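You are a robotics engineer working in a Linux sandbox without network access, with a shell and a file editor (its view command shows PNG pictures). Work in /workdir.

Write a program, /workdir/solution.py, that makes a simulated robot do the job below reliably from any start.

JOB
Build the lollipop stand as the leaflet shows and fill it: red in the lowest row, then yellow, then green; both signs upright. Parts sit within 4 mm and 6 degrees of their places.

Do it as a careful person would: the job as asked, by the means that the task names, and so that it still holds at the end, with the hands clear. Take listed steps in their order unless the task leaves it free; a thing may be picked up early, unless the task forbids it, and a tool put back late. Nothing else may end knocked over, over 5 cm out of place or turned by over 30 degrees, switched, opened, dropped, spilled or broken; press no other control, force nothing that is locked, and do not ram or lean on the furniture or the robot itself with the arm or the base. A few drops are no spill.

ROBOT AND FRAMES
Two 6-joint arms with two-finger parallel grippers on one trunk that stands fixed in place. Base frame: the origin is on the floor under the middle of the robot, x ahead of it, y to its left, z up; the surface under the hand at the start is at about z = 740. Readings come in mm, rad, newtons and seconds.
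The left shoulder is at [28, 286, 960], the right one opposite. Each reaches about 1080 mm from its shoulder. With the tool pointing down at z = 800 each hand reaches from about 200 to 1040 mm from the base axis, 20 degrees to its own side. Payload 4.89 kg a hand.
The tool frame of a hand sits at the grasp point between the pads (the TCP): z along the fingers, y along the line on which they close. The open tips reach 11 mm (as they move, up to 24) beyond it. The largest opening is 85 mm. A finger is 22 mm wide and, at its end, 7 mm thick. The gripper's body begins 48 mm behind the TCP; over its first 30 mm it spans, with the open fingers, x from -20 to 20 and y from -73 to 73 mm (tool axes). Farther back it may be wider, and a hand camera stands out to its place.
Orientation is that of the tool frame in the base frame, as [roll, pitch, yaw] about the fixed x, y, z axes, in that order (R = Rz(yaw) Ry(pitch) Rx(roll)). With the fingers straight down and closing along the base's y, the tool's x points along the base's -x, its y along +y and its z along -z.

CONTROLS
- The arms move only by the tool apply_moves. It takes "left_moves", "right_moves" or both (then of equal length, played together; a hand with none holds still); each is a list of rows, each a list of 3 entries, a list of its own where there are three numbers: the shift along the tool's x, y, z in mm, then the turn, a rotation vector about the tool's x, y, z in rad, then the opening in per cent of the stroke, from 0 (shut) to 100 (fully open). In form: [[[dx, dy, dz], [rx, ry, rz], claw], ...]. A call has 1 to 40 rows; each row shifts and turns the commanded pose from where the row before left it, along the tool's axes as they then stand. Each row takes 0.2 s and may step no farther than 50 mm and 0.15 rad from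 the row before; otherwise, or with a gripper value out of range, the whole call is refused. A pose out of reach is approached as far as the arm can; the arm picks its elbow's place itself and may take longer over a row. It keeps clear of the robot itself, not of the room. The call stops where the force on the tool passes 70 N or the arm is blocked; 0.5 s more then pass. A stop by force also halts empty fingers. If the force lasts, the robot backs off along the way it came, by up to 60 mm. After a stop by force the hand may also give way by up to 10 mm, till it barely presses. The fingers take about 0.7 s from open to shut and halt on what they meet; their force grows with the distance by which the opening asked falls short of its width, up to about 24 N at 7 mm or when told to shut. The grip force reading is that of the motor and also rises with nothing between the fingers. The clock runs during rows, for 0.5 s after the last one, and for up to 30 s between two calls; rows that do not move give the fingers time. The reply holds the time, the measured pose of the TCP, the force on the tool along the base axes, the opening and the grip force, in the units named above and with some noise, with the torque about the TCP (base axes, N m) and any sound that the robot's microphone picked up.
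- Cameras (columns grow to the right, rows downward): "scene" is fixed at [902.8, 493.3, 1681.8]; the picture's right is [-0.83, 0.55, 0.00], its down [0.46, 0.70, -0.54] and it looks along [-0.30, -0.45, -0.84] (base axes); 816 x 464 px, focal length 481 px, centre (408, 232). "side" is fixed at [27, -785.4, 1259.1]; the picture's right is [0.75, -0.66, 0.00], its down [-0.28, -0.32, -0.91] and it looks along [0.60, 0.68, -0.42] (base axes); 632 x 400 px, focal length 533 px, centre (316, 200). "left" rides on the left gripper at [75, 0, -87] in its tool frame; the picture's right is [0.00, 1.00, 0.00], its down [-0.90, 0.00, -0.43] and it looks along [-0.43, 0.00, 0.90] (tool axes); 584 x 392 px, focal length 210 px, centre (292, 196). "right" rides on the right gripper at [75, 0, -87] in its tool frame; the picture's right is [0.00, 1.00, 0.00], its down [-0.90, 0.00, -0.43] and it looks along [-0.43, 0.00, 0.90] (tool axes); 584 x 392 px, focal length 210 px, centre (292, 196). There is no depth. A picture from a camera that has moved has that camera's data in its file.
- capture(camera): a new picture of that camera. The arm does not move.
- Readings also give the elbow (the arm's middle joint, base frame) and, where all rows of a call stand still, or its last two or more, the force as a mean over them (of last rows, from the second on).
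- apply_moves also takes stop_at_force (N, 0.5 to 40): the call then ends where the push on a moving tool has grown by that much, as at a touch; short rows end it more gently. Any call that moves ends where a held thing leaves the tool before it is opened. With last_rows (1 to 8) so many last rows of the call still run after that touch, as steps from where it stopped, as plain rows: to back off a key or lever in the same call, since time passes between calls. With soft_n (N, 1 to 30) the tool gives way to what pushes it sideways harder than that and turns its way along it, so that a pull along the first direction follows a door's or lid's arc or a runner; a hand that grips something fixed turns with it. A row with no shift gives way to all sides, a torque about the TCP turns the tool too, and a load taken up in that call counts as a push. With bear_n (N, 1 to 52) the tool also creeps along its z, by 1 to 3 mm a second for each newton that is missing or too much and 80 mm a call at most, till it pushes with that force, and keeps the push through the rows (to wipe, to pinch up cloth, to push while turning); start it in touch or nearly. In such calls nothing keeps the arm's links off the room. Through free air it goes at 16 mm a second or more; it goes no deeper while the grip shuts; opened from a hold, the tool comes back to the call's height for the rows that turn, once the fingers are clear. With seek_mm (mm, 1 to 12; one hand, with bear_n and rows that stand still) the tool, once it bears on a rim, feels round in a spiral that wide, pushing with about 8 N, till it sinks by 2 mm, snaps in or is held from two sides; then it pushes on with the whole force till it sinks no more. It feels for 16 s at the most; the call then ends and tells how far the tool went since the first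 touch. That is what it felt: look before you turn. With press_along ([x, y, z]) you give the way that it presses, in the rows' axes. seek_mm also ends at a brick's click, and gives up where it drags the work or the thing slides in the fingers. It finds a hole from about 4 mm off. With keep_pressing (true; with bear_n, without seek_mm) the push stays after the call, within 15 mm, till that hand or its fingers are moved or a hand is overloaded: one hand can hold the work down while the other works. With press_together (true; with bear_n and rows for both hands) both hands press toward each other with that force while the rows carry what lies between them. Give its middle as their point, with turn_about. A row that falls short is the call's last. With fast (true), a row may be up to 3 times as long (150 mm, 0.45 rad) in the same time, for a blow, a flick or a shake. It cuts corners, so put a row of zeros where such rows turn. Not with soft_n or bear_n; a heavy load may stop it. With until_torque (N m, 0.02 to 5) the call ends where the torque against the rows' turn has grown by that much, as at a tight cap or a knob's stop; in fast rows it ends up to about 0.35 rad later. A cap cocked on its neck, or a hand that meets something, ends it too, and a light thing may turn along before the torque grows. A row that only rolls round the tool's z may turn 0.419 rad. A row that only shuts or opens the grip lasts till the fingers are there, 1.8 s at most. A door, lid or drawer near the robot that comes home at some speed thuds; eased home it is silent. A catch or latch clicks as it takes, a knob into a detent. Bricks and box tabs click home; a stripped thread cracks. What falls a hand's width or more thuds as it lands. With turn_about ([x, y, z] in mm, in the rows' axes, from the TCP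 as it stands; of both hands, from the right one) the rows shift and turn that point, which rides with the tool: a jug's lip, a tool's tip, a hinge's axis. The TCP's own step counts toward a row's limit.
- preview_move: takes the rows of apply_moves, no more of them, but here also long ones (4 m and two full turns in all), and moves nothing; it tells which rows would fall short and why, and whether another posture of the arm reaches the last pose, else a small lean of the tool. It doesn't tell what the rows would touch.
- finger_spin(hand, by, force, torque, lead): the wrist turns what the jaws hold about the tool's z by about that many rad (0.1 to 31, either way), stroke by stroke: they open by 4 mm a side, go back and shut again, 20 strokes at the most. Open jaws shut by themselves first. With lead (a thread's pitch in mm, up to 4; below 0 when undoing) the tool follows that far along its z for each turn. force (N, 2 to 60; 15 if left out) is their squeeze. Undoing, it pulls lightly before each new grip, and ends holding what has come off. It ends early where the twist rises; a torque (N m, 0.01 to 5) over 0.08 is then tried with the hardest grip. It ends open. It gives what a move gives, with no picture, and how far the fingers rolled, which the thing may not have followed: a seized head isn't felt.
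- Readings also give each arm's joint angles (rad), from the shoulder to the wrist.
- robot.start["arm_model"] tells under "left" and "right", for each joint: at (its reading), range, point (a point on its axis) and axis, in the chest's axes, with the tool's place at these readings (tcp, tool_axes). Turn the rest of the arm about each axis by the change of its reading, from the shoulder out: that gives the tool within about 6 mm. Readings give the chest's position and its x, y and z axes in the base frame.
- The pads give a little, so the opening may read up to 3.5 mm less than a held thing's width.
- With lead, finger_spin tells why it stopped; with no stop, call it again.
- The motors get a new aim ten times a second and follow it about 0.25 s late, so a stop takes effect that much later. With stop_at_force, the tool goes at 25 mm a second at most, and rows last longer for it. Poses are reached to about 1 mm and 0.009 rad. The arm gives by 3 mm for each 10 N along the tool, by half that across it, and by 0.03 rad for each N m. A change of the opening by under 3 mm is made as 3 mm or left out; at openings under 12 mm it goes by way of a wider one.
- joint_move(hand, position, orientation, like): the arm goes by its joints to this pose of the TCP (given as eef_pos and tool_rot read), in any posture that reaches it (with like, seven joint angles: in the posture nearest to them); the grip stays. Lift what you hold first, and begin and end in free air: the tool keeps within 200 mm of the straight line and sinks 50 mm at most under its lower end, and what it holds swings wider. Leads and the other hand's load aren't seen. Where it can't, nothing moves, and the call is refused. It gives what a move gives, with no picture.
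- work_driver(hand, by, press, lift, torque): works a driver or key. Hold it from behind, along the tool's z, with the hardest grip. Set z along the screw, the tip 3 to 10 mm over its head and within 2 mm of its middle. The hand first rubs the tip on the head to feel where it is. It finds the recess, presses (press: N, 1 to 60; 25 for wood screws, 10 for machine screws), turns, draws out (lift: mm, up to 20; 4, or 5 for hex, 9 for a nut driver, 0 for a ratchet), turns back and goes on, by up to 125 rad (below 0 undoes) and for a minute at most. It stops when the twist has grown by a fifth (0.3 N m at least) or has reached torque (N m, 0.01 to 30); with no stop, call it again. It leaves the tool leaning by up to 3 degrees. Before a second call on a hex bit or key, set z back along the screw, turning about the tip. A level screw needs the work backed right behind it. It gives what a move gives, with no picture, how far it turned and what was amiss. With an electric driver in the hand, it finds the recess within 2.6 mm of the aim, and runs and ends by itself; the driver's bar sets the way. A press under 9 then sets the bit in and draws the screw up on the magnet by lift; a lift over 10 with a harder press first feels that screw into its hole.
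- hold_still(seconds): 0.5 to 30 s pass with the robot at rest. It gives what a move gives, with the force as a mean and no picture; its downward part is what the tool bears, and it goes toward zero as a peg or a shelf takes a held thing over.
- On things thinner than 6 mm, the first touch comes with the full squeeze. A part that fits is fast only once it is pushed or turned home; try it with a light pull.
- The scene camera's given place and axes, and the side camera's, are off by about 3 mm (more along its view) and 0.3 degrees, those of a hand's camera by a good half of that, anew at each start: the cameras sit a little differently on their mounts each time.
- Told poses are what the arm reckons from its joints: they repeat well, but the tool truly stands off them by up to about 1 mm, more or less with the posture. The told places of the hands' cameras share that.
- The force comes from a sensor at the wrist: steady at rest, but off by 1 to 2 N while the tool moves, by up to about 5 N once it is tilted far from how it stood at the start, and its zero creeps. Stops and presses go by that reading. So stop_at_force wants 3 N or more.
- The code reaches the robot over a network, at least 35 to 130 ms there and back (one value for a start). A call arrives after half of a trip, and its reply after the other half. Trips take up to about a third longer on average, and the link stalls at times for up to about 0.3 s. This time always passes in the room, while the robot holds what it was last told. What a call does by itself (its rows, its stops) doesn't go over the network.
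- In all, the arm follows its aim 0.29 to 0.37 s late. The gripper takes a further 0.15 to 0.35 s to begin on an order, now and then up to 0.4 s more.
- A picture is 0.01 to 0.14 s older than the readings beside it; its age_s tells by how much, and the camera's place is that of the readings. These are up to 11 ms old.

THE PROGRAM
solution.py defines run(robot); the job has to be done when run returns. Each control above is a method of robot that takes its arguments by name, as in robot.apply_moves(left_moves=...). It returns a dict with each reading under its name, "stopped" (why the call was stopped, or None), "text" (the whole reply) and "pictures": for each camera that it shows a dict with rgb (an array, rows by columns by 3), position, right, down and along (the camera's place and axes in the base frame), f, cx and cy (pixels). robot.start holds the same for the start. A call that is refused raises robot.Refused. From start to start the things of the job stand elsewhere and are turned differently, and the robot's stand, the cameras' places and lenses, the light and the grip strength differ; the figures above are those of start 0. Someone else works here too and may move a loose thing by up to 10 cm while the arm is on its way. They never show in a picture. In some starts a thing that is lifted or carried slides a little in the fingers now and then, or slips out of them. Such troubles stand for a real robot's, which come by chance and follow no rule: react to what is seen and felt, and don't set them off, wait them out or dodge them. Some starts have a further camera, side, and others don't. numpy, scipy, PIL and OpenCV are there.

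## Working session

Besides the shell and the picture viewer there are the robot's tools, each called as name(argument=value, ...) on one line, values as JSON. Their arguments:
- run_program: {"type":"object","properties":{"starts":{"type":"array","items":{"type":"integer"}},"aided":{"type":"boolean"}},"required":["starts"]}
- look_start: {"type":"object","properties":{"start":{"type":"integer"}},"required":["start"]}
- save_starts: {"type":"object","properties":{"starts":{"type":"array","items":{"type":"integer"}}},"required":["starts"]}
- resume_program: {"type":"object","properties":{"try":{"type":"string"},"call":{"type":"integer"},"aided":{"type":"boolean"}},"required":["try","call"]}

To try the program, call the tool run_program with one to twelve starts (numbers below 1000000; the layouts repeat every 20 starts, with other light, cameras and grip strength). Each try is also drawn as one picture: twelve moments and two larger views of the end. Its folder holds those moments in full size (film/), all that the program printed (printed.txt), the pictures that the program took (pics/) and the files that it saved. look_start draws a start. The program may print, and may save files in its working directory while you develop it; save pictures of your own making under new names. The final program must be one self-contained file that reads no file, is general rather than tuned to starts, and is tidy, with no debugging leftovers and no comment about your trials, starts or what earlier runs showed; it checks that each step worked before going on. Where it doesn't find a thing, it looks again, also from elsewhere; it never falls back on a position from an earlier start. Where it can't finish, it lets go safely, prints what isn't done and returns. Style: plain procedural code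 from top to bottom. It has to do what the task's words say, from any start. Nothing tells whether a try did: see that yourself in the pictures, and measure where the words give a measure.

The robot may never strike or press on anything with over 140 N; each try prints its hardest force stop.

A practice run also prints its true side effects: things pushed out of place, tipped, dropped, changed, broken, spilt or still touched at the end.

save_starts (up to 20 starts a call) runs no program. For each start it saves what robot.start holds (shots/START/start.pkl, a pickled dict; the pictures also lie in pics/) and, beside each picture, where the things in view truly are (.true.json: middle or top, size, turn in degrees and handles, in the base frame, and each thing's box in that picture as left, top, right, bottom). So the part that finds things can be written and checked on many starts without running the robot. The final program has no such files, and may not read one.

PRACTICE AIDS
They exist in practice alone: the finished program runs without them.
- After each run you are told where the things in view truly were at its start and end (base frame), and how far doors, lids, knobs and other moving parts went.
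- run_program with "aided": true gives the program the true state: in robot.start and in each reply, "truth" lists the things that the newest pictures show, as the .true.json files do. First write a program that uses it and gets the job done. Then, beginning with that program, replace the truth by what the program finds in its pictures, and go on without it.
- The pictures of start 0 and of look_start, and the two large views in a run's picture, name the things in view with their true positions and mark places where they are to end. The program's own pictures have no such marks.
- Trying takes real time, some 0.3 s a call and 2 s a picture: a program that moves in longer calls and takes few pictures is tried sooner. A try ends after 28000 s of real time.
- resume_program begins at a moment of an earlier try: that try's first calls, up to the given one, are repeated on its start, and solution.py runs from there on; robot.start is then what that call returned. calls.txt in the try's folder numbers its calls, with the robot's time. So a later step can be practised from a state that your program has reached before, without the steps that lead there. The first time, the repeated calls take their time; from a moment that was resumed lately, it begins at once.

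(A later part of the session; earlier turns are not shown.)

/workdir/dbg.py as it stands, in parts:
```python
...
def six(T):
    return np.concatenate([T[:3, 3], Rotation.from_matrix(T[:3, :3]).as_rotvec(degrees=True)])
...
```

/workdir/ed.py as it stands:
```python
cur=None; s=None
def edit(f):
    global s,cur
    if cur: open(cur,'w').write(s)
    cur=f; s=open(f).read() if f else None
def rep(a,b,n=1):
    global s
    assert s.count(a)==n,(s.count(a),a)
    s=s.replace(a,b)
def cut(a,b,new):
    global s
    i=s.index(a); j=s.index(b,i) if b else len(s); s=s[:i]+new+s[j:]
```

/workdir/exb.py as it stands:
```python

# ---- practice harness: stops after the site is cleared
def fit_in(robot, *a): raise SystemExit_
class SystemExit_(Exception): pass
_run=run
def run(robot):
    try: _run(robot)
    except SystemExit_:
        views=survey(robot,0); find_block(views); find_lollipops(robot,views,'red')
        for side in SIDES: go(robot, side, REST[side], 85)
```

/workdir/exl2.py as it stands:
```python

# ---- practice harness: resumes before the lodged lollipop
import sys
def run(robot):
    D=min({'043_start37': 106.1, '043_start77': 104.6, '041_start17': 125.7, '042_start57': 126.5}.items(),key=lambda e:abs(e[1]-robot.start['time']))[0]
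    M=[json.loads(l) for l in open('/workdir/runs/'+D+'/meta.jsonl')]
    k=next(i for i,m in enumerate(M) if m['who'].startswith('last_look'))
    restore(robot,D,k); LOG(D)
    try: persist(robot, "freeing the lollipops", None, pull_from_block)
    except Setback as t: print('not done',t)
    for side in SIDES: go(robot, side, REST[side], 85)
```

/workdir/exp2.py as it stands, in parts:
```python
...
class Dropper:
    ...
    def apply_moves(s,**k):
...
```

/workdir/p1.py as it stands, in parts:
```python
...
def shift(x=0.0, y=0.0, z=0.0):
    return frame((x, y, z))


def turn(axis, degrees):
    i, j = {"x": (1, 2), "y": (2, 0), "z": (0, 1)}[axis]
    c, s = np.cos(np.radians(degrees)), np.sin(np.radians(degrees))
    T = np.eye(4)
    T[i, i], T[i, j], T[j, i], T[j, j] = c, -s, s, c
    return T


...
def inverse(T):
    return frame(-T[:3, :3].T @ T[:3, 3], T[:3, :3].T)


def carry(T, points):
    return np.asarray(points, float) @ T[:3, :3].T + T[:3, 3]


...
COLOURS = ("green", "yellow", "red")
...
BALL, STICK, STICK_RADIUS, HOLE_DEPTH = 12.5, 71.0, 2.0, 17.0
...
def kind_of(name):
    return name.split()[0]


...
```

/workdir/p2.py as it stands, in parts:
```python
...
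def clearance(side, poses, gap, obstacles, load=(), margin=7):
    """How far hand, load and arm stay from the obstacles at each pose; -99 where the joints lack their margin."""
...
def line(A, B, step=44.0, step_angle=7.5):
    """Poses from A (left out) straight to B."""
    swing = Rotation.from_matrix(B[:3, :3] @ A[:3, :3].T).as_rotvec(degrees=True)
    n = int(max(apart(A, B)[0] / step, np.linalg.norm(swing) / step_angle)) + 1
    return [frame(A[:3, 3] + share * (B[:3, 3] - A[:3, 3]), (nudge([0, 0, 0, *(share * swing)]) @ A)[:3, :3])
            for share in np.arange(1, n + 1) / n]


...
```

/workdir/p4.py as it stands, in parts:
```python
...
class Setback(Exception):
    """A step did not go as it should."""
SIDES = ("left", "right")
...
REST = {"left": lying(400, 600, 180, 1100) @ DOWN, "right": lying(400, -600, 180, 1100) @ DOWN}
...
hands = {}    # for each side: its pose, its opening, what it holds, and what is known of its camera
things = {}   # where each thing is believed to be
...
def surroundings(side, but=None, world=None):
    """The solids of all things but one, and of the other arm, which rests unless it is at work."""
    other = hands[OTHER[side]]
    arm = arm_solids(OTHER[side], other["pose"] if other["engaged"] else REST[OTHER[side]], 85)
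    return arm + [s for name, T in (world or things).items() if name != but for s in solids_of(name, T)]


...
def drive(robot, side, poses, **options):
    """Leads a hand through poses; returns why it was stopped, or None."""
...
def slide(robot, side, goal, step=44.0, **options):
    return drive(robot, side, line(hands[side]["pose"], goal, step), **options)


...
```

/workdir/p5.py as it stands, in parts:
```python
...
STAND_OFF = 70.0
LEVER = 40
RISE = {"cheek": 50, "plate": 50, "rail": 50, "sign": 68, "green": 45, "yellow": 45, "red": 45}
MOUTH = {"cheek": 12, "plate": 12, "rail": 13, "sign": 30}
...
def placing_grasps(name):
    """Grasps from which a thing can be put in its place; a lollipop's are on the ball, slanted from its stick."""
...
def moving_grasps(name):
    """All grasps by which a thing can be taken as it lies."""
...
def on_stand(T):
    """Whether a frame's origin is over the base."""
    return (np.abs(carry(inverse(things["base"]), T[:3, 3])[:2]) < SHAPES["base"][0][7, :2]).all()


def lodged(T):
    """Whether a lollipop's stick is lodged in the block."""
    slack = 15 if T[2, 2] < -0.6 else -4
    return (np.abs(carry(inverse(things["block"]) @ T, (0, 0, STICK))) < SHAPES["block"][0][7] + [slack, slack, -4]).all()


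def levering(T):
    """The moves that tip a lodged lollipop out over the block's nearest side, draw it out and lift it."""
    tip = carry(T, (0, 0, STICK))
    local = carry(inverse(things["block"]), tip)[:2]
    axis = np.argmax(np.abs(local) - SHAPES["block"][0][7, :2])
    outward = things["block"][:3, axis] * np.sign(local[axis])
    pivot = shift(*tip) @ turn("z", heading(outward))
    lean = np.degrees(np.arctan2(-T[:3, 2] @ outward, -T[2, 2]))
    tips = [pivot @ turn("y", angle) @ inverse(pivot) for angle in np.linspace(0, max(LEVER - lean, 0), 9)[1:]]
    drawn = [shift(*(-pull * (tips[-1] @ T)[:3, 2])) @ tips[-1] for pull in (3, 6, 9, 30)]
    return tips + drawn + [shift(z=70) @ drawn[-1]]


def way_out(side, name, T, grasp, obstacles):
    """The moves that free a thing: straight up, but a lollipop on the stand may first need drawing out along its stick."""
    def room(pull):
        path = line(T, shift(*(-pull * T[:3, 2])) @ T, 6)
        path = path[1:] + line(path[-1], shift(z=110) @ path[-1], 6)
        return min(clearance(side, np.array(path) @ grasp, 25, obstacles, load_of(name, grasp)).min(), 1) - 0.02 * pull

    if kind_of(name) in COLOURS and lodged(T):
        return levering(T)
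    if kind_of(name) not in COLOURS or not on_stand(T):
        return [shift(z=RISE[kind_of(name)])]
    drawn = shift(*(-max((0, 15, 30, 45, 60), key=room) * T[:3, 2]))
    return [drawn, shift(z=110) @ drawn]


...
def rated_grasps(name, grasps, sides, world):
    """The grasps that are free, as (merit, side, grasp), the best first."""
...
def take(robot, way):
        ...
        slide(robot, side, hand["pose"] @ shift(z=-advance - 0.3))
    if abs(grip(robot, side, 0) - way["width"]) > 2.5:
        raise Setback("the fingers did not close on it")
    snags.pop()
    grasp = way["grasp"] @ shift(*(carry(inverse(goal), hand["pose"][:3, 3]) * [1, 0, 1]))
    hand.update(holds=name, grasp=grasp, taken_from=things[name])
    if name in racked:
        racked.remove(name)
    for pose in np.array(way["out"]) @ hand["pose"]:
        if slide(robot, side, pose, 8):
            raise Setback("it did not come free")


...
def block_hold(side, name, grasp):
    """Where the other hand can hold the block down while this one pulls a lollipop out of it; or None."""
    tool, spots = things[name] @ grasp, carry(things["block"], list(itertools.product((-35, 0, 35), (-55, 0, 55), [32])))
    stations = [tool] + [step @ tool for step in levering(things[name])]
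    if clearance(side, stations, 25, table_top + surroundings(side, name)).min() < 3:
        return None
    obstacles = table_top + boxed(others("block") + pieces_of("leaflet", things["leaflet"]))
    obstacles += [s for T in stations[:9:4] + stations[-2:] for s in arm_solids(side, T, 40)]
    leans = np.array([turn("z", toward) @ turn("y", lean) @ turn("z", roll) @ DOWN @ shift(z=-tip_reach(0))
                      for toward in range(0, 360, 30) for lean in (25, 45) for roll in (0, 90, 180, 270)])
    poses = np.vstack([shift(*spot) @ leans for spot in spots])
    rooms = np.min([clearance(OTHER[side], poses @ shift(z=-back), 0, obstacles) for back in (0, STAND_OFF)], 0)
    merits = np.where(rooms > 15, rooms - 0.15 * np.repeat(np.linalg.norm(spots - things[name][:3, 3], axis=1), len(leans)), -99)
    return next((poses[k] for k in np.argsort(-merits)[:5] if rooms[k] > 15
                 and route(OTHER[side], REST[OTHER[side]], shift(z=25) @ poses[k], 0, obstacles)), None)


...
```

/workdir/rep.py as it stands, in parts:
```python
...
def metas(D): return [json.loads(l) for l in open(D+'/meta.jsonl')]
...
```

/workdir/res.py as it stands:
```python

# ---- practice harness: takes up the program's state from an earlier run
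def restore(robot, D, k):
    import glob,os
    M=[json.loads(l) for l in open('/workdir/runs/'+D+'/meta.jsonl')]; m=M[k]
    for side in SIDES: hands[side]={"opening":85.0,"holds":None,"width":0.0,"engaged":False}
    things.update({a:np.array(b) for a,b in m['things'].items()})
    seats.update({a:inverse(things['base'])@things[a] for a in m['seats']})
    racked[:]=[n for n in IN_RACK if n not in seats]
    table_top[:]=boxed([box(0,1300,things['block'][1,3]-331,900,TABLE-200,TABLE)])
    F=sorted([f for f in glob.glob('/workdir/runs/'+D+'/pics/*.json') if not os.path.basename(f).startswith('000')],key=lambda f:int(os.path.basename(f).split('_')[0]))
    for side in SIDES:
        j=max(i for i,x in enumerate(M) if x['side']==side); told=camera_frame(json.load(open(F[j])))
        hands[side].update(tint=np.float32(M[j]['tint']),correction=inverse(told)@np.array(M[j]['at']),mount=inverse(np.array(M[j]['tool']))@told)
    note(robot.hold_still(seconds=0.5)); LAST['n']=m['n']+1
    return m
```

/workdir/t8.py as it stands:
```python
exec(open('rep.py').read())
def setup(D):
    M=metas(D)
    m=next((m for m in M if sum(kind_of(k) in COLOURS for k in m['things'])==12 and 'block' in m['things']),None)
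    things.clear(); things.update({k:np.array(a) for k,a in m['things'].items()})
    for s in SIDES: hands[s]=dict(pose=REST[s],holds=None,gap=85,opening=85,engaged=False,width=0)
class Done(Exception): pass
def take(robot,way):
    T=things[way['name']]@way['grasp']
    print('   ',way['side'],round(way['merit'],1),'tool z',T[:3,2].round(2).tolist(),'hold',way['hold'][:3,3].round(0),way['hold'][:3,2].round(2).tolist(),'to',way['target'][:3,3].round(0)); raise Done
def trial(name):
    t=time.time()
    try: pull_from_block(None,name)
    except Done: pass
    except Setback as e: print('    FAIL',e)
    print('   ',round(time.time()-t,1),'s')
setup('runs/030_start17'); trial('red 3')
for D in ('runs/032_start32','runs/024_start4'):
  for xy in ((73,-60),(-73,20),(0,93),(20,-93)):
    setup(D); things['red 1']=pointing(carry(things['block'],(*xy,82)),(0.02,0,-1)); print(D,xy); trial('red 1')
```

```bash
cd /workdir && for r in $(ls runs | tail -2); do head -1 runs/$r/log.txt; grep -A34 "^way" runs/$r/log.txt | cut -c1-190 | sed -n '1p;12,30p'; grep "^red \[ 68\|^doubt red \[ 68\|^block\|!!!" runs/$r/log.txt | cut -c1-150; done
```

```text
043_start37
way left red 4 6.0 [  3.7 -13.8  -7.7 -33.2 -43.3 -69.7] 40 [ 685.7 -268.8  821.1]
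   .63 r t138 n11  at[ 639.5 -310.3  814.4] err[ 0.1  0.2 -0.1 -0.1  0.2 -0. ] F[1.9, -2.0, 2.2] gap0.0  
   .64 r t140 n16 {'stop_at_force': 6} at[ 640.2 -310.8  792.6] err[-16.3  -0.6 -16.6   0.1   0.    0.1] F[2.4, -1.3, 2.2] gap0.0 stopped in row 10 (right hand): the force on the tool change
   .65 r t143 n11  at[ 640.1 -310.9  792.5] err[-2.7  0.  -2.9 -0.  -0.4 -0.1] F[1.0, -0.2, 12.4] gap0.0  
   .66 l t145 n1  at[ 680.3 -257.2  828.1] err[-1.1 -0.8  0.7  0.3 -0.6  0.2] F[0.0, -10.4, 6.3] gap25.6  
   .67 l t146 n1  at[ 685.7 -255.9  828.6] err[ 0.8 -1.3 -1.4  0.4  0.5  0.1] F[-3.8, -0.4, 2.5] gap25.6  
   .68 l t147 n2  at[ 693.1 -257.   828.4] err[ 0.2 -1.3 -0.5 -0.1  0.2 -0.2] F[-6.5, 0.6, 2.8] gap25.2  
   .69 l t148 n2  at[ 702.4 -257.5  828. ] err[-1.2  0.7 -0.2 -0.  -0.5 -0.1] F[-4.0, -1.0, 3.6] gap25.2  
   .70 l t149 n1  at[ 708.5 -257.9  827.3] err[-1.8 -0.5 -0.4  0.1 -0.3  0.4] F[-5.3, -1.2, 6.5] gap24.8  
   .71 l t150 n1  at[ 716.5 -255.9  826. ] err[-1.8  0.6 -2.6 -0.3 -0.3  0.3] F[-2.4, -3.2, 9.8] gap24.4  
   .72 l t151 n1  at[ 721.8 -256.8  824. ] err[-2.2 -1.3 -2.3  0.2 -0.2 -0. ] F[-2.4, -0.2, 15.5] gap24.4  
   .73 l t152 n2  at[ 727.1 -256.6  820.5] err[-1.4 -2.1 -2.2 -0.1 -0.2  0.1] F[-4.3, -0.9, 18.0] gap24.4  
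   .74 l t153 n2  at[ 735.4 -257.2  814.3] err[-1.7  0.7 -0.8 -0.5 -0.3  0.4] F[1.2, -0.6, 23.8] gap23.9  
   .75 l t155 n1  at[ 734.7 -257.   801.7] err[ 8.4  7.9  7.9 -0.1  0.9 -1.3] F[1.2, -1.7, -0.1] gap0.0 stopped in row 1 (left hand): the held thing left the tool; the commanded pose is now 
!!!!! freeing the lollipops it slipped out of the fingers
   .76 l t156 n1  at[ 734.7 -257.   801.7] err[0. 0. 0. 0. 0. 0.] F[1.2, -1.5, -0.2] gap32.8  
   .77 l t158 n6  at[ 749.7 -201.3  841.8] err[ 0.2 -0.4 -0.3 -0.1 -0.1 -0.1] F[0.8, -1.9, -0.4] gap32.8  
   .78 r t159 n1  at[ 640.6 -312.3  792.9] err[ 0.  -0.1 -0.4  0.   0.   0.1] F[2.6, -1.1, 2.0] gap14.0  
   .79 r t161 n6  at[ 615.9 -354.7  841.8] err[ 0.  -0.1  0.7 -0.  -0.  -0.1] F[1.8, -1.4, 1.0] gap14.0  
   .80 r t164 n10  at[ 400.3 -600.  1099.9] err[-0.3  0.   0.1 -0.1  0.1  0.1] F[0.0, 0.3, -0.4] gap14.0  
!!!!! freeing the lollipops it slipped out of the fingers
block 0.78 [ 656. -328.  740.    0.    0.    0.]
043_start77
way left red 4 6.1 [  3.7 -13.8  -7.7 -33.2 -43.3 -69.7] 40 [ 684.7 -269.9  821.6]
   .64 r t134 n14  at[ 649.  -312.8  815.1] err[ 0.8  0.9 -0.2 -0.1  0.  -0.1] F[0.7, -1.9, 2.5] gap0.0  
   .65 r t137 n16 {'stop_at_force': 6} at[ 649.2 -313.1  792.3] err[ 16.3   1.1 -16.1  -0.2  -0.1  -0.2] F[1.2, -2.0, 3.5] gap0.0 stopped in row 11 (right hand): the force on the tool change
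   .66 r t140 n11  at[ 649.2 -313.3  792.1] err[ 2.5  0.  -2.8 -0.2  0.3 -0.1] F[0.8, -1.7, 16.7] gap0.0  
   .67 l t141 n1  at[ 678.4 -255.5  829.5] err[-0.8 -0.5 -0.5  0.5 -0.1  0.4] F[-3.9, 2.1, 1.6] gap25.5  
   .68 l t142 n1  at[ 684.3 -256.6  829.5] err[-0.2 -1.2  0.9  0.1  0.1  0.2] F[-6.6, -1.9, 2.5] gap25.5  
   .69 l t143 n2  at[ 690.5 -255.8  829.2] err[ 0.4 -1.7  0.2  0.1 -0.  -0.3] F[-13.3, -1.1, 2.2] gap25.5  
   .70 l t144 n2  at[ 697.7 -255.3  828.5] err[ 0.5 -1.3 -0.2  0.4 -0.   0. ] F[-15.6, 1.6, 2.1] gap25.5  
   .71 l t145 n2  at[ 706.1 -255.1  827.5] err[-0.3  0.1 -0.6 -0.5 -0.1 -0.2] F[-15.2, 0.4, 2.9] gap25.5  
   .72 l t146 n1  at[ 713.5 -254.9  826.1] err[-1.1  0.5 -1.2 -0.   0.2  0.2] F[-14.9, 2.1, 5.0] gap25.5  
   .73 l t147 n1  at[ 719.1 -254.4  823.8] err[-0.7 -0.4 -1.8 -0.1 -0.3  0.1] F[-13.5, 3.4, 9.3] gap25.5  
   .74 l t148 n1  at[ 726.1 -254.7  821. ] err[-1.6 -0.1 -1.9  0.4 -0.2 -0.3] F[-13.1, 6.1, 11.4] gap25.5  
   .75 l t149 n1  at[ 733.3 -257.7  814.1] err[-2.   2.   2.  -0.5  0.1  0.3] F[-3.4, 9.4, 8.0] gap25.2  
   .76 l t150 n1  at[ 733.6 -254.5  814.7] err[ 1.6  2.5  0.5 -0.5  0.1  0. ] F[0.5, 2.4, -0.2] gap25.5  
   .77 l t151 n1  at[ 734.6 -254.6  818.8] err[ 1.1  0.6 -0.2 -0.2  0.2 -0.1] F[0.1, 2.3, -1.5] gap25.5  
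   .78 l t152 n1  at[ 736.7 -255.8  822.3] err[-0.3 -0.2  0.1  0.3  0.2  0.1] F[1.6, 11.2, -1.1] gap25.5  
   .79 l t153 n3  at[ 747.4 -258.1  835.8] err[ 1.8 -1.3  3.8  0.3 -0.1 -0.6] F[-3.9, 0.2, -15.6] gap25.5  
   .80 l t155 n10  at[ 751.7 -254.3  870.4] err[22.3 24.1 18.7  0.2 -0.4  0.1] F[-1.3, 1.0, -0.2] gap0.0 stopped in row 5 (left hand): the held thing left the tool; the commanded pose is now
!!!!! freeing the lollipops it slipped out of the fingers
   .81 l t156 n1  at[ 751.7 -254.2  870.3] err[ 0.1  0.1 -0.   0.   0.   0. ] F[-1.1, 1.3, -0.3] gap32.9  
!!!!! freeing the lollipops it slipped out of the fingers
block 0.92 [ 624. -292.  740.    0.    0.  176.]
!!!!! freeing the lollipops no grasp is free
block 0.91 [ 624. -296.  740.    0.    0.  176.]
!!!!! freeing the lollipops no grasp is free
block 0.9 [ 624. -292.  740.    0.    0.    0.]
!!!!! freeing the lollipops no grasp is free
block 0.92 [ 624. -292.  740.    0.    0.    0.]
!!!!! freeing the lollipops no grasp is free
block 0.92 [ 624. -292.  740.    0.    0.  176.]
!!!!! freeing the lollipops no grasp is free
block 0.91 [ 624. -292.  740.    0.    0.    0.]
!!!!! freeing the lollipops no grasp is free
block 0.9 [ 624. -292.  740.    0.    0.    0.]
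```

```bash
cd /workdir && python3 - <<'EOF'
exec(open('ed.py').read())
edit('p5.py')
cut('def levering(T):','def way_out(','''def twisting(T):
    """The moves that twist a lodged lollipop to and fro while they draw it out along its stick, and then lift it."""
    moves = [T @ shift(z=-0.4 * k) @ turn("z", 22 * (-1) ** k) @ inverse(T) for k in range(60)]
    drawn = shift(*(-35 * T[:3, 2]))
    return moves + [drawn, shift(z=70) @ drawn]


''')
rep('return levering(T)','return twisting(T)')
rep('LEVER = 40\n','')
rep('for step in levering(things[name])]','for step in twisting(things[name])]')
rep('stations[:9:4] + stations[-2:]','stations[:3] + stations[-4:]')
rep('''    for pose in np.array(way["out"]) @ hand["pose"]:
        if slide(robot, side, pose, 8):
            raise Setback("it did not come free")
''','''    stations = [hand["pose"], *(np.array(way["out"]) @ hand["pose"])]
    if drive(robot, side, [pose for A, B in zip(stations, stations[1:]) for pose in line(A, B, 8)]):
        raise Setback("it did not come free")
''')
edit(None)
EOF
sed -i 's/pull_from_block(None,name)/pull_from_block(None)/' t8.py
./build.sh p1.py p2.py p3.py dbg.py p4.py p5.py res.py exl2.py; python3 t8.py
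```

```text
    left 6.5 tool z [-0.02, -0.65, -0.76] hold [ 640. -311.  789.] [0.35, 0.61, -0.71] to [ 460. -416.  754.]
    12.3 s
runs/032_start32 (73, -60)
    left 6.5 tool z [-0.31, -0.57, -0.76] hold [ 577. -412.  789.] [0.0, 0.71, -0.71] to [620. 126. 754.]
    9.4 s
runs/032_start32 (-73, 20)
    right 5.4 tool z [0.67, 0.0, -0.74] hold [ 577. -322.  789.] [0.0, -0.71, -0.71] to [ 660. -554.  754.]
    11.2 s
runs/032_start32 (0, 93)
    right 6.2 tool z [-0.55, -0.33, -0.77] hold [ 568. -379.  789.] [0.35, -0.61, -0.71] to [ 660. -554.  754.]
    2.7 s
runs/032_start32 (20, -93)
    left 6.5 tool z [-0.31, -0.57, -0.76] hold [ 572. -348.  794.] [0.21, 0.37, -0.91] to [620. 126. 754.]
    9.7 s
runs/024_start4 (73, -60)
    right 5.5 tool z [0.65, -0.17, -0.74] hold [ 798. -172.  789.] [0.0, -0.71, -0.71] to [ 700. -404.  754.]
    6.5 s
runs/024_start4 (-73, 20)
    left 6.4 tool z [-0.15, -0.63, -0.76] hold [ 733. -308.  794.] [-0.21, 0.37, -0.91] to [ 700. -404.  754.]
    9.7 s
runs/024_start4 (0, 93)
    left 6.3 tool z [0.02, -0.66, -0.75] hold [ 772. -204.  789.] [-0.35, 0.61, -0.71] to [ 700. -404.  754.]
    9.0 s
runs/024_start4 (20, -93)
    right 5.6 tool z [0.48, -0.46, -0.75] hold [ 798. -172.  789.] [0.0, -0.71, -0.71] to [ 700. -404.  754.]
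    8.3 s
```

resume_program(try="043_start37", call=47, aided=true)

```text
start 37: the program ran to its end; ended at 327 s after 62 calls; force stops 1, the hardest at 70 N; side effects: none; picture: runs/048_start37/film.png
truly, at the start (base frame, mm): stand base middle [650.0, 29.0, 749.0], turned 176.0 degrees; stepped cheek middle [749.0, 361.0, 826.0], turned -95.0 degrees; stepped cheek middle [703.0, 366.0, 826.0], turned -95.0 degrees; price plate middle [692.0, 241.0, 767.0], turned -95.0 degrees; pink sign middle [789.0, 318.0, 793.0], turned -95.0 degrees; white rail middle [536.0, 334.0, 752.0], turned -102.0 degrees; strawberry lollipop middle [444.0, -109.0, 748.0], turned 121.0 degrees; strawberry lollipop middle [656.0, -463.0, 748.0], turned -42.0 degrees; strawberry lollipop middle [516.0, -261.0, 748.0], turned -1.0 degrees; strawberry lollipop middle [685.0, -269.0, 790.0], turned -109.0 degrees; white rail middle [322.0, 70.0, 752.0], turned 113.0 degrees; lemon lollipop middle [713.0, -186.0, 748.0], turned -155.0 degrees; lemon lollipop middle [780.0, -147.0, 748.0], turned -15.0 degrees; lemon lollipop middle [625.0, -433.0, 748.0], turned -117.0 degrees; lemon lollipop middle [754.0, -278.0, 748.0], turned 115.0 degrees; white rail middle [634.0, 300.0, 752.0], turned -86.0 degrees
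truly, at the end (base frame, mm): stand base middle [650.0, 29.0, 749.0], turned 176.0 degrees; stepped cheek middle [749.0, 361.0, 826.0], turned -95.0 degrees; stepped cheek middle [703.0, 366.0, 826.0], turned -95.0 degrees; price plate middle [692.0, 241.0, 767.0], turned -95.0 degrees; pink sign middle [789.0, 318.0, 793.0], turned -95.0 degrees; white rail middle [536.0, 334.0, 752.0], turned -102.0 degrees; strawberry lollipop middle [444.0, -109.0, 748.0], turned 121.0 degrees; strawberry lollipop middle [670.0, -482.0, 748.0], turned -76.0 degrees; strawberry lollipop middle [510.0, -265.0, 748.0], turned -11.0 degrees; strawberry lollipop middle [475.0, -441.0, 748.0], turned -155.0 degrees; white rail middle [322.0, 70.0, 752.0], turned 113.0 degrees; lemon lollipop middle [713.0, -186.0, 748.0], turned -155.0 degrees; lemon lollipop middle [780.0, -147.0, 748.0], turned -15.0 degrees; lemon lollipop middle [643.0, -456.0, 748.0], turned -105.0 degrees; lemon lollipop middle [744.0, -226.0, 748.0], turned -79.0 degrees; white rail middle [634.0, 300.0, 752.0], turned -86.0 degrees
```

resume_program(try="043_start77", call=47, aided=true)

```text
start 77: the program ran to its end; ended at 222 s after 48 calls; force stops 1, the hardest at 70 N; side effects: none; picture: runs/049_start77/film.png
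truly, at the start (base frame, mm): stand base middle [650.0, 29.0, 749.0], turned 176.0 degrees; stepped cheek middle [749.0, 361.0, 826.0], turned -95.0 degrees; stepped cheek middle [703.0, 365.0, 826.0], turned -95.0 degrees; price plate middle [692.0, 241.0, 767.0], turned -95.0 degrees; pink sign middle [789.0, 317.0, 793.0], turned -95.0 degrees; white rail middle [536.0, 334.0, 752.0], turned -102.0 degrees; strawberry lollipop middle [444.0, -109.0, 748.0], turned 121.0 degrees; strawberry lollipop middle [656.0, -464.0, 748.0], turned -42.0 degrees; strawberry lollipop middle [516.0, -261.0, 748.0], turned -1.0 degrees; strawberry lollipop middle [685.0, -269.0, 790.0], turned -109.0 degrees; white rail middle [322.0, 70.0, 752.0], turned 113.0 degrees; lemon lollipop middle [713.0, -186.0, 748.0], turned -155.0 degrees; lemon lollipop middle [780.0, -148.0, 748.0], turned -15.0 degrees; lemon lollipop middle [624.0, -434.0, 748.0], turned -117.0 degrees; lemon lollipop middle [754.0, -278.0, 748.0], turned 115.0 degrees; white rail middle [634.0, 300.0, 752.0], turned -86.0 degrees
truly, at the end (base frame, mm): stand base middle [650.0, 29.0, 749.0], turned 176.0 degrees; stepped cheek middle [749.0, 361.0, 826.0], turned -95.0 degrees; stepped cheek middle [703.0, 365.0, 826.0], turned -95.0 degrees; price plate middle [692.0, 241.0, 767.0], turned -95.0 degrees; pink sign middle [789.0, 317.0, 793.0], turned -95.0 degrees; white rail middle [536.0, 334.0, 752.0], turned -102.0 degrees; strawberry lollipop middle [444.0, -109.0, 748.0], turned 121.0 degrees; strawberry lollipop middle [665.0, -473.0, 748.0], turned -64.0 degrees; strawberry lollipop middle [514.0, -261.0, 748.0], turned -2.0 degrees; strawberry lollipop middle [711.0, -240.0, 764.0],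 turned -152.0 degrees; white rail middle [322.0, 70.0, 752.0], turned 113.0 degrees; lemon lollipop middle [713.0, -186.0, 748.0], turned -156.0 degrees; lemon lollipop middle [780.0, -148.0, 748.0], turned -15.0 degrees; lemon lollipop middle [624.0, -443.0, 748.0], turned -99.0 degrees; lemon lollipop middle [763.0, -260.0, 748.0], turned 88.0 degrees; white rail middle [634.0, 300.0, 752.0], turned -86.0 degrees
freeing the lollipops: it did not come free
```

```bash
cd /workdir && for r in $(ls runs | tail -2); do head -1 runs/$r/log.txt; grep -A34 "^way" runs/$r/log.txt | cut -c1-170 | sed -n '1p;13,28p'; grep "^red \[ 68\|^doubt red \[ 68\|^block\|!!!" runs/$r/log.txt | cut -c1-150; done
```

```text
043_start37
way left red 4 6.5 [  6.4 -11.1 -10.1 -21.4 -37.1 -57.3] 40 [ 685.7 -268.8  821.1]
   .64 r t146 n16 {'stop_at_force': 6} at[ 639.9 -310.2  792.5] err[-16.5  -0.1 -16.3  -0.2  -0.3   0. ] F[2.6, -1.2, 2.4] gap0.0 stopped in row 10 (right hand): the forc
   .65 r t149 n11  at[ 639.8 -310.4  792.3] err[-2.5 -0.  -2.8  0.1 -0.4 -0.1] F[1.0, -0.7, 15.1] gap0.0  
   .66 l t151 n1  at[ 686.1 -255.1  832.4] err[ 0.1  1.1 -1.1  0.1 -0.3  0.3] F[1.5, 2.1, 1.5] gap25.2 stopped in row 1 (right hand): the force on the tool passed its lim
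   .67 l t160 n40  at[ 688.8 -257.3  833.9] err[-0.2 -0.3  1.5  0.3 -0.1  0. ] F[0.8, -1.1, -0.4] gap25.6  
   .68 l t168 n40  at[ 683.2 -255.6  837.7] err[-0.   0.8 -0.3 -0.5 -0.  -0.3] F[0.4, -1.3, 0.0] gap25.6  
   .69 l t177 n40  at[ 685.3 -256.5  840. ] err[-0.2 -0.6  0.4  0.4 -0.   0.2] F[0.7, -1.1, 0.0] gap25.6  
   .70 l t186 n40  at[ 688.9 -255.9  841.9] err[ 0.9 -0.5  0.6 -0.   0.2 -0. ] F[1.1, -1.4, 0.2] gap25.6  
   .71 l t194 n40  at[ 682.7 -255.3  845.6] err[ 0.3  0.5 -0.5 -0.3 -0.3 -0.1] F[0.7, -1.6, 0.3] gap24.8  
   .72 l t203 n40  at[ 685.2 -256.2  848. ] err[ 0.1 -0.5  0.2  0.1  0.2 -0.1] F[0.8, -1.1, -0.2] gap24.8  
   .73 l t212 n40  at[ 689.4 -256.1  850.3] err[ 0.7  0.2  0.3  0.2 -0.1  0. ] F[0.9, -1.3, -0.1] gap24.8  
   .74 l t221 n40  at[ 682.4 -256.1  853.9] err[-0.4  0.3 -0.2  0.1 -0.2 -0.2] F[0.8, -1.4, -0.1] gap24.8  
   .75 l t229 n40  at[ 684.7 -255.2  866.7] err[ 0.5 -0.6  0.5 -0.1  0.3  0.4] F[0.6, -1.1, -0.1] gap24.4  
   .76 l t232 n9  at[ 685.3 -255.1  937. ] err[ 0.4  0.   0.2  0.4 -0.  -0. ] F[0.5, -1.2, -0.3] gap24.4  
   .77 r t233 n4  at[ 640.7 -310.6  817.2] err[-0.   0.1  0.2 -0.   0.1 -0. ] F[1.7, -1.8, 1.4] gap0.0  
   .78 r t236 n11  at[ 399.3 -600.1 1099.2] err[ 0.7 -0.1  0.8 -0.2 -0.3  0.1] F[0.3, 0.5, -0.2] gap0.0  
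   .79 r t238 n1  at[ 399.4 -600.  1099.2] err[-0.1  0.1  0.  -0.   0.1  0. ] F[0.4, 0.4, -0.3] gap85.3  
block 0.89 [ 680. -332.  740.    0.    0.   64.]
043_start77
way left red 4 6.5 [  6.4 -11.1 -10.1 -21.4 -37.1 -57.3] 40 [ 684.7 -269.9  821.6]
   .65 r t140 n1  at[ 639.1 -310.6  813.6] err[ 0.4  0.4  0.6  0.2  0.  -0.1] F[1.3, -0.9, 3.0] gap0.0  
   .66 r t143 n15 {'stop_at_force': 6} at[ 639.1 -310.7  792.3] err[-16.3   0.4 -16.2   0.2   0.   -0.1] F[0.7, -1.6, 3.9] gap0.0 stopped in row 10 (right hand): the forc
   .67 r t146 n11  at[ 639.  -310.8  792.2] err[-2.7  0.  -2.9  0.1 -0.3 -0. ] F[-1.1, -0.1, 13.8] gap0.0  
   .68 l t147 n1  at[ 682.2 -253.8  830.6] err[ 0.4 -0.4 -1.1  0.2 -0.3  0.3] F[-1.2, -0.7, 0.2] gap25.2  
   .69 l t154 n40  at[ 685.  -254.8  829.9] err[ 1.7 -1.4  2.7  0.4  0.5 -1.5] F[1.6, 1.0, -4.7] gap25.2 stopped in row 28 (left hand): the force on the tool passed its l
!!!!! freeing the lollipops it did not come free
   .70 l t154 n4 {'stop_at_force': 15} at[ 685.3 -255.1  827.7] err[19.3 -0.6 19.1  0.2  0.  -0.2] F[0.0, 1.1, -0.2] gap23.3 stopped in row 1 (left hand): the force on th
   .71 l t155 n2  at[ 682.2 -253.6  876.6] err[-0.6 -0.7 -0.8 -1.  -0.6 -0. ] F[-2.3, 1.0, 0.1] gap24.8  
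   .72 l t156 n1  at[ 683.6 -253.7  875.3] err[0.4 0.6 0.2 0.2 0.3 0.3] F[-1.7, 1.3, 0.3] gap24.8  
   .73 l t160 n16 {'stop_at_force': 4} at[ 683.2 -253.9  829.4] err[-0.6  0.3 -0.5 -0.  -0.  -0.2] F[-1.5, 1.4, 0.8] gap24.8  
   .74 l t161 n1  at[ 683.1 -253.8  829.4] err[ 0.1 -0.1 -0.1  0.   0.   0. ] F[-1.4, 1.4, 1.0] gap32.9  
   .75 l t163 n6  at[ 681.1 -203.1  877.4] err[ 0.6 -0.8  0.2  0.   0.   0. ] F[-1.5, 0.7, 0.2] gap33.3  
   .76 r t165 n1  at[ 641.  -311.4  793.5] err[0.  0.  0.  0.1 0.  0.1] F[0.9, -1.0, 2.9] gap14.1  
   .77 r t166 n6  at[ 614.7 -354.2  842.5] err[ 0.1  0.6 -0.2  0.1 -0.1  0. ] F[0.8, -1.2, 2.6] gap14.1  
   .78 r t169 n10  at[ 400.2 -600.7 1100.1] err[-0.2 -0.7 -0.1  0.  -0.4 -0.1] F[-0.2, -0.7, -0.3] gap14.1  
   .79 r t171 n1  at[ 400.2 -600.6 1100.1] err[-0.   0.1 -0.   0.   0.2 -0. ] F[-0.3, -0.2, -0.5] gap85.1  
!!!!! freeing the lollipops it did not come free
block 0.89 [ 668. -312.  740.    0.    0.   48.]
```

```bash
cd /workdir
cat > solution.py <<'EOF'
import numpy as np
from scipy.spatial.transform import Rotation
def run(robot):
    r=robot.hold_still(seconds=1.0); print(r['right_eef_pos'],r['right_finger_gap'],r['right_wrist_force'])
    R=Rotation.from_euler('xyz',r['right_tool_rot']).as_matrix(); up=(R.T@[0,0,8]).tolist(); Z=[0,0,0]
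    robot.apply_moves(right_moves=[[Z,Z,0]])
    for n in (6,8,8):
        r=robot.apply_moves(right_moves=[[up,Z,0]]*n); r=robot.hold_still(seconds=1.0); print(r['right_eef_pos'],r['right_finger_gap'],r['right_wrist_force'],r['right_wrist_torque'])
EOF
awk '$1>=468 && $1<=476' runs/040_start117/calls.txt
```

```text
468 1007.2 s capture
469 1012.3 s apply_moves
470 1013.3 s apply_moves
471 1014.9 s apply_moves
472 1016.6 s apply_moves
473 1020.2 s apply_moves
474 1021.2 s apply_moves
475 1021.4 s capture
476 1023.3 s apply_moves
```

resume_program(try="040_start117", call=477)

```text
start 117: the program ran to its end; ended at 1039 s after 8 calls; force stops 0; side effects: none; picture: runs/050_start117/film.png
truly, at the start (base frame, mm): stand base middle [650.0, 29.0, 749.0], turned 176.0 degrees; stepped cheek middle [749.0, 361.0, 826.0], turned -95.0 degrees; stepped cheek middle [703.0, 365.0, 826.0], turned -95.0 degrees; price plate middle [692.0, 241.0, 767.0], turned -95.0 degrees; pink sign middle [789.0, 317.0, 793.0], turned -95.0 degrees; white rail middle [536.0, 334.0, 752.0], turned -102.0 degrees; strawberry lollipop middle [444.0, -109.0, 748.0], turned 121.0 degrees; strawberry lollipop middle [656.0, -464.0, 748.0], turned -42.0 degrees; strawberry lollipop middle [516.0, -261.0, 748.0], turned -1.0 degrees; strawberry lollipop middle [685.0, -269.0, 790.0], turned -109.0 degrees; white rail middle [322.0, 70.0, 752.0], turned 113.0 degrees; lemon lollipop middle [713.0, -186.0, 748.0], turned -155.0 degrees; lemon lollipop middle [780.0, -148.0, 748.0], turned -15.0 degrees; lemon lollipop middle [624.0, -434.0, 748.0], turned -117.0 degrees; lemon lollipop middle [754.0, -278.0, 748.0], turned 115.0 degrees; white rail middle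 [634.0, 300.0, 752.0], turned -86.0 degrees
truly, at the end (base frame, mm): stand base middle [650.0, 29.0, 749.0], turned 176.0 degrees; stepped cheek middle [749.0, 14.0, 826.0], turned -94.0 degrees; stepped cheek middle [550.0, 26.0, 826.0], turned -94.0 degrees; price plate middle [655.0, 110.0, 767.0], turned 177.0 degrees; pink sign middle [789.0, 317.0, 793.0], turned -95.0 degrees; white rail middle [647.0, -12.0, 831.0], turned 177.0 degrees; strawberry lollipop middle [444.0, -109.0, 748.0], turned 121.0 degrees; strawberry lollipop middle [656.0, -464.0, 748.0], turned -42.0 degrees; strawberry lollipop middle [516.0, -261.0, 748.0], turned -1.0 degrees; strawberry lollipop middle [736.0, -215.0, 790.0], turned -62.0 degrees; white rail middle [653.0, 72.0, 783.0], turned -4.0 degrees; lemon lollipop middle [626.0, 33.0, 845.0], turned 27.0 degrees; lemon lollipop middle [579.0, 32.0, 845.0], turned -5.0 degrees; lemon lollipop middle [671.0, 30.0, 845.0], turned -123.0 degrees; lemon lollipop middle [719.0, 27.0, 845.0], turned 10.0 degrees; white rail middle [650.0, 29.0, 807.0], turned 176.0 degrees
[685.5, -254.9, 831.9] 39.9 [-0.3, -0.8, -0.5]
[684.9, -254.7, 880.1] 24.4 [-0.2, 0.1, -0.4] [0.18, -0.08, 0.03]
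[685.5, -254.0, 944.4] 24.4 [0.0, -1.0, -1.7] [0.22, 0.18, -0.14]
[684.9, -254.0, 956.1] 0.0 [0.1, -0.7, -1.0] [0.0, 0.05, -0.04]
```

```bash
cd /workdir && python3 - <<'EOF'
exec(open('ed.py').read())
edit('p5.py')
cut('def twisting(T):','def way_out(','')
rep('''    if kind_of(name) in COLOURS and lodged(T):
        return twisting(T)
    if kind_of(name) not in COLOURS or not on_stand(T):
        return [shift(z=RISE[kind_of(name)])]
    drawn = shift(*(-max((0, 15, 30, 45, 60), key=room) * T[:3, 2]))
''','''    if kind_of(name) not in COLOURS or not (on_stand(T) or lodged(T)):
        return [shift(z=RISE[kind_of(name)])]
    drawn = shift(*(-max((45,) if lodged(T) else (0, 15, 30, 45, 60), key=room) * T[:3, 2]))
''')
rep('''straight up, but a lollipop on the stand may first need drawing out along its stick."""''','''straight up, but a lollipop on the stand or in the block is first drawn out along its stick."""''')
rep('for step in twisting(things[name])]','for step in way_out(side, name, things[name], grasp, table_top)]')
rep('stations[:3] + stations[-4:]','stations')
rep('''    stations = [hand["pose"], *(np.array(way["out"]) @ hand["pose"])]
    if drive(robot, side, [pose for A, B in zip(stations, stations[1:]) for pose in line(A, B, 8)]):
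        raise Setback("it did not come free")
''','''    for pose in np.array(way["out"]) @ hand["pose"]:
        if all(slide(robot, side, pose, 8) for _ in range(3 if "hold" in way else 1)):
            raise Setback("it did not come free")
''')
edit(None)
EOF
grep -n -A22 "^def way_out" p5.py; grep -n -A45 "^def hold_down" p5.py; grep -n -A42 "^def block_hold" p5.py
```

```text
106:def way_out(side, name, T, grasp, obstacles):
107-    """The moves that free a thing: straight up, but a lollipop on the stand or in the block is first drawn out along its stick."""
108-    def room(pull):
109-        path = line(T, shift(*(-pull * T[:3, 2])) @ T, 6)
110-        path = path[1:] + line(path[-1], shift(z=110) @ path[-1], 6)
111-        return min(clearance(side, np.array(path) @ grasp, 25, obstacles, load_of(name, grasp)).min(), 1) - 0.02 * pull
112-
113-    if kind_of(name) not in COLOURS or not (on_stand(T) or lodged(T)):
114-        return [shift(z=RISE[kind_of(name)])]
115-    drawn = shift(*(-max((45,) if lodged(T) else (0, 15, 30, 45, 60), key=room) * T[:3, 2]))
116-    return [drawn, shift(z=110) @ drawn]
117-
118-
119-def release_opening(width):
120-    return float(np.clip(width + 8, 14, 85))
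121-
122-
123-def room_at(side, poses, opening, width, obstacles, own=()):
124-    """The least clearance of a hand that comes to each pose open and leaves it upward shut, or the other way round."""
125-    poses = np.array(poses)
126-    room = np.where(clearance(side, poses, width, table_top) > 0.3, 99.0, -99.0)
127-    steps = [(poses @ shift(z=-back), opening, obstacles + list(own)) for back in (0, 12, 25, 45, STAND_OFF)]
128-    for moved, gap, solids in steps + [(shift(z=up) @ poses, width, obstacles) for up in (0, 25, 68)]:
224:def hold_down(robot, side, pose):
225-    """Sets the shut fingers on the block and leaves them pressing there."""
226-    hand = hands[side]
227-    go(robot, side, shift(z=25) @ pose, 0)
228-    hand.update(width=0.0, engaged=True)
229-    if lower(robot, side, shift(z=-20) @ pose) < 3:
230-        raise Setback("the block is not where it was seen")
231-    slide(robot, side, shift(z=-4) @ hand["pose"], 0.4)
232-
233-
234-def take(robot, way):
235-    """Goes to a thing, grips it and lifts it clear."""
236-    side, name = way["side"], way["name"]
237-    LOG("way", side, name, round(way["merit"], 1), six(way["grasp"]), way["opening"], things[name][:3, 3])  # dbg
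238-    hand = hands[side]
239-    snags.append(things[name] @ way["grasp"])
240-    go(robot, side, snags[-1] @ shift(z=-STAND_OFF), way["opening"])
241-    last_look(robot, side, name)
242-    goal = things[name] @ way["grasp"]
243-    hand.update(width=way["width"], engaged=True)
244-    stop = slide(robot, side, goal @ shift(z=-45), stop_at_force=8) or slide(robot, side, goal, 8, stop_at_force=8)
245-    if stop and apart(hand["pose"], goal)[0] > 4:
246-        raise Setback("the fingers met something on their way")
247-    if "hold" in way:
248-        hold_down(robot, OTHER[side], way["hold"])
249-    if by_edges(way):
250-        advance = tip_reach(way["width"]) - tip_reach(way["opening"])
251-        lower(robot, side, shift(z=-5 - advance) @ goal, 4, 1)
252-        slide(robot, side, hand["pose"] @ shift(z=-advance - 0.3))
253-    if abs(grip(robot, side, 0) - way["width"]) > 2.5:
254-        raise Setback("the fingers did not close on it")
255-    snags.pop()
256-    grasp = way["grasp"] @ shift(*(carry(inverse(goal), hand["pose"][:3, 3]) * [1, 0, 1]))
257-    hand.update(holds=name, grasp=grasp, taken_from=things[name])
258-    if name in racked:
259-        racked.remove(name)
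260-    for pose in np.array(way["out"]) @ hand["pose"]:
261-        if all(slide(robot, side, pose, 8) for _ in range(3 if "hold" in way else 1)):
262-            raise Setback("it did not come free")
263-
264-
265-def bring(robot, side, target):
266-    """Carries the held thing to a place above a target."""
267-    go(robot, side, shift(z=RISE[kind_of(hands[side]["holds"])]) @ target @ hands[side]["grasp"])
268-
269-
570:def block_hold(side, name, grasp):
571-    """Where the other hand can hold the block down while this one pulls a lollipop out of it; or None."""
572-    tool, spots = things[name] @ grasp, carry(things["block"], list(itertools.product((-35, 0, 35), (-55, 0, 55), [32])))
573-    stations = [tool] + [step @ tool for step in way_out(side, name, things[name], grasp, table_top)]
574-    if clearance(side, stations, 25, table_top + surroundings(side, name)).min() < 3:
575-        return None
576-    obstacles = table_top + boxed(others("block") + pieces_of("leaflet", things["leaflet"]))
577-    obstacles += [s for T in stations for s in arm_solids(side, T, 40)]
578-    leans = np.array([turn("z", toward) @ turn("y", lean) @ turn("z", roll) @ DOWN @ shift(z=-tip_reach(0))
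579-                      for toward in range(0, 360, 30) for lean in (25, 45) for roll in (0, 90, 180, 270)])
580-    poses = np.vstack([shift(*spot) @ leans for spot in spots])
581-    rooms = np.min([clearance(OTHER[side], poses @ shift(z=-back), 0, obstacles) for back in (0, STAND_OFF)], 0)
582-    merits = np.where(rooms > 15, rooms - 0.15 * np.repeat(np.linalg.norm(spots - things[name][:3, 3], axis=1), len(leans)), -99)
583-    return next((poses[k] for k in np.argsort(-merits)[:5] if rooms[k] > 15
584-                 and route(OTHER[side], REST[OTHER[side]], shift(z=25) @ poses[k], 0, obstacles)), None)
585-
586-
587-def pull_from_block(robot):
588-    """Pulls each lodged lollipop out of the block, which the other hand holds down, and lays it on the table."""
589-    for _ in range(6):
590-        name = next((name for colour in COLOURS for name in loose(colour) if lodged(things[name])), None)
591-        if name is None:
592-            return
593-        rated = rated_grasps(name, placing_grasps(name), SIDES, things)
594-        rated = list(itertools.islice((entry for entry in rated if block_hold(entry[1], name, entry[2][1]) is not None), 8))
595-        places = spare_places(name, things, False)[:60] if rated else ()
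596-        ways = (plan(name, None, [shift(z=1) @ place @ turn("z", roll) for roll in range(0, 360, 10)], rated=rated) for place in places)
597-        way = next(filter(None, ways), None)
598-        if way is None:
599-            raise Setback("no grasp is free")
600-        side, holder = way["side"], hands[OTHER[way["side"]]]
601-        take(robot, dict(way, hold=block_hold(side, name, way["grasp"])))
602-        slide(robot, OTHER[side], shift(z=25) @ holder["pose"], 8)
603-        holder["engaged"] = False
604-        put_down(robot, side, way["target"])
605-        find_again(robot, None, 0)
606-    raise Setback("one does not come out of the block")
607-
608-
609-def clear_site(robot):
610-    """Moves away the lollipops that the stand, once built, would hem in."""
611-    for colour in COLOURS:
612-        built = {f"cheek seat {n}": seat for n, seat in enumerate(SEATS["cheek"])} | {f"rail seat {n}": seat for n, seat in enumerate(SEATS["rail"])}
```

```bash
cd /workdir && python3 - <<'EOF'
exec(open('ed.py').read())
edit('p5.py')
rep('''    if clearance(side, stations, 25, table_top + surroundings(side, name)).min() < 3:
        return None
''','')
edit(None)
EOF
cat > t9.py <<'EOF'
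exec(open('t8.py').read().split("setup('runs/030")[0])
for D in ('runs/043_start37','runs/047_start77','runs/046_start37','runs/045_start77','runs/049_start77'):
    M=metas(D)
    for m in (M[-1],M[-9]):
        things.clear(); things.update({k:np.array(a) for k,a in m['things'].items()})
        for s in SIDES: hands[s]=dict(pose=REST[s],holds=None,gap=85,opening=85,engaged=False,width=0)
        L=[(k,T[:3,3].round(0).tolist(),carry(inverse(things['block'])@T,(0,0,STICK)).round(0).tolist(),round(T[2,2],2)) for k,T in things.items() if kind_of(k) in COLOURS and lodged(T)]
        print(D,six(things['block']),L)
        if L: trial(None)
EOF
python3 t9.py
```

```text
runs/043_start37 [ 719.3 -331.   740.     0.     0.    94.3] [('yellow 4', [767.0, -226.0, 752.0], [66.0, 6.0, 2.0], np.float64(-0.15))]
    FAIL no grasp is free
    0.0 s
runs/043_start37 [ 719.9 -331.   740.     0.     0.    94.2] [('yellow 4', [767.0, -227.0, 752.0], [68.0, 8.0, 4.0], np.float64(-0.11))]
    FAIL no grasp is free
    0.0 s
runs/047_start77 [ 625.5 -294.   740.     0.     0.    -1.9] [('red 3', [757.0, -273.0, 760.0], [61.0, 26.0, 12.0], np.float64(-0.11))]
    right 2.0 tool z [-0.41, -0.42, -0.81] hold [ 645. -286.  789.] [0.61, -0.35, -0.71] to [ 500. -454.  754.]
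    0.9 s
runs/047_start77 [ 625.5 -293.7  740.     0.     0.    -1.9] [('red 3', [757.0, -273.0, 760.0], [60.0, 26.0, 12.0], np.float64(-0.11))]
    right 2.0 tool z [-0.41, -0.42, -0.81] hold [ 645. -286.  789.] [0.61, -0.35, -0.71] to [ 500. -454.  754.]
    0.9 s
runs/046_start37 [ 658.  -333.9  740.     0.     0.    -0.4] [('red 4', [684.0, -270.0, 821.0], [30.0, 59.0, 10.0], np.float64(-1.0))]
    left 6.4 tool z [0.02, -0.7, -0.71] hold [ 693. -344.  794.] [0.0, 0.42, -0.91] to [ 500. -414.  754.]
    5.4 s
runs/046_start37 [ 658.  -333.9  740.     0.     0.    -0.4] [('yellow 3', [649.0, -452.0, 752.0], [-65.0, -76.0, 6.0], np.float64(-0.09)), ('yellow 4', [781.0, -268.0, 752.0], [57.0, 40.0, 5.0], np.float64(-0.11)), ('red 4', [684.0, -270.0, 821.0], [30.0, 59.0, 10.0], np.float64(-1.0))]
    FAIL no grasp is free
    0.0 sTraceback (most recent call last):
  File "/workdir/t9.py", line 4, in <module>
    for m in (M[-1],M[-9]):
                    ~^^^^
IndexError: list index out of range
```

```bash
cd /workdir && python3 - <<'EOF'
exec(open('ed.py').read())
edit('p5.py')
rep('''        rated = rated_grasps(name, placing_grasps(name), SIDES, things)
        rated = list(itertools.islice((entry for entry in rated if block_hold(entry[1], name, entry[2][1]) is not None), 8))
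''','''        rated = rated_grasps(name, placing_grasps(name) if things[name][2, 2] < -0.6 else moving_grasps(name), SIDES, things)
        rated = list(itertools.islice((entry for entry in rated[:400] if block_hold(entry[1], name, entry[2][1]) is not None), 12))
''')
edit(None)
EOF
sed -i "s/,'runs\/045_start77','runs\/049_start77'//" t9.py; python3 t9.py | grep -v '^runs'; ./build.sh p1.py p2.py p3.py dbg.py p4.py p5.py exb.py
```

```text
    left 1.2 tool z [-0.02, -0.31, -0.95] hold [ 763. -307.  789.] [0.35, 0.61, -0.71] to [ 500. -371.  754.]
    6.3 s
    left 1.9 tool z [-0.04, -0.59, -0.81] hold [ 757. -301.  789.] [0.61, 0.35, -0.71] to [ 500. -371.  754.]
    6.1 s
    right 5.3 tool z [0.31, -0.02, -0.95] hold [ 592. -221.  789.] [0.0, -0.71, -0.71] to [ 500. -454.  754.]
    6.6 s
    right 5.6 tool z [0.31, -0.02, -0.95] hold [ 592. -220.  789.] [0.0, -0.71, -0.71] to [ 500. -454.  754.]
    6.6 s
    left 6.5 tool z [-0.3, -0.6, -0.74] hold [ 614. -284.  794.] [0.37, 0.21, -0.91] to [ 500. -414.  754.]
    6.8 s
    right 1.3 tool z [0.31, -0.02, -0.95] hold [ 643. -325.  789.] [0.61, -0.35, -0.71] to [ 540. -494.  754.]
    1.9 s
```

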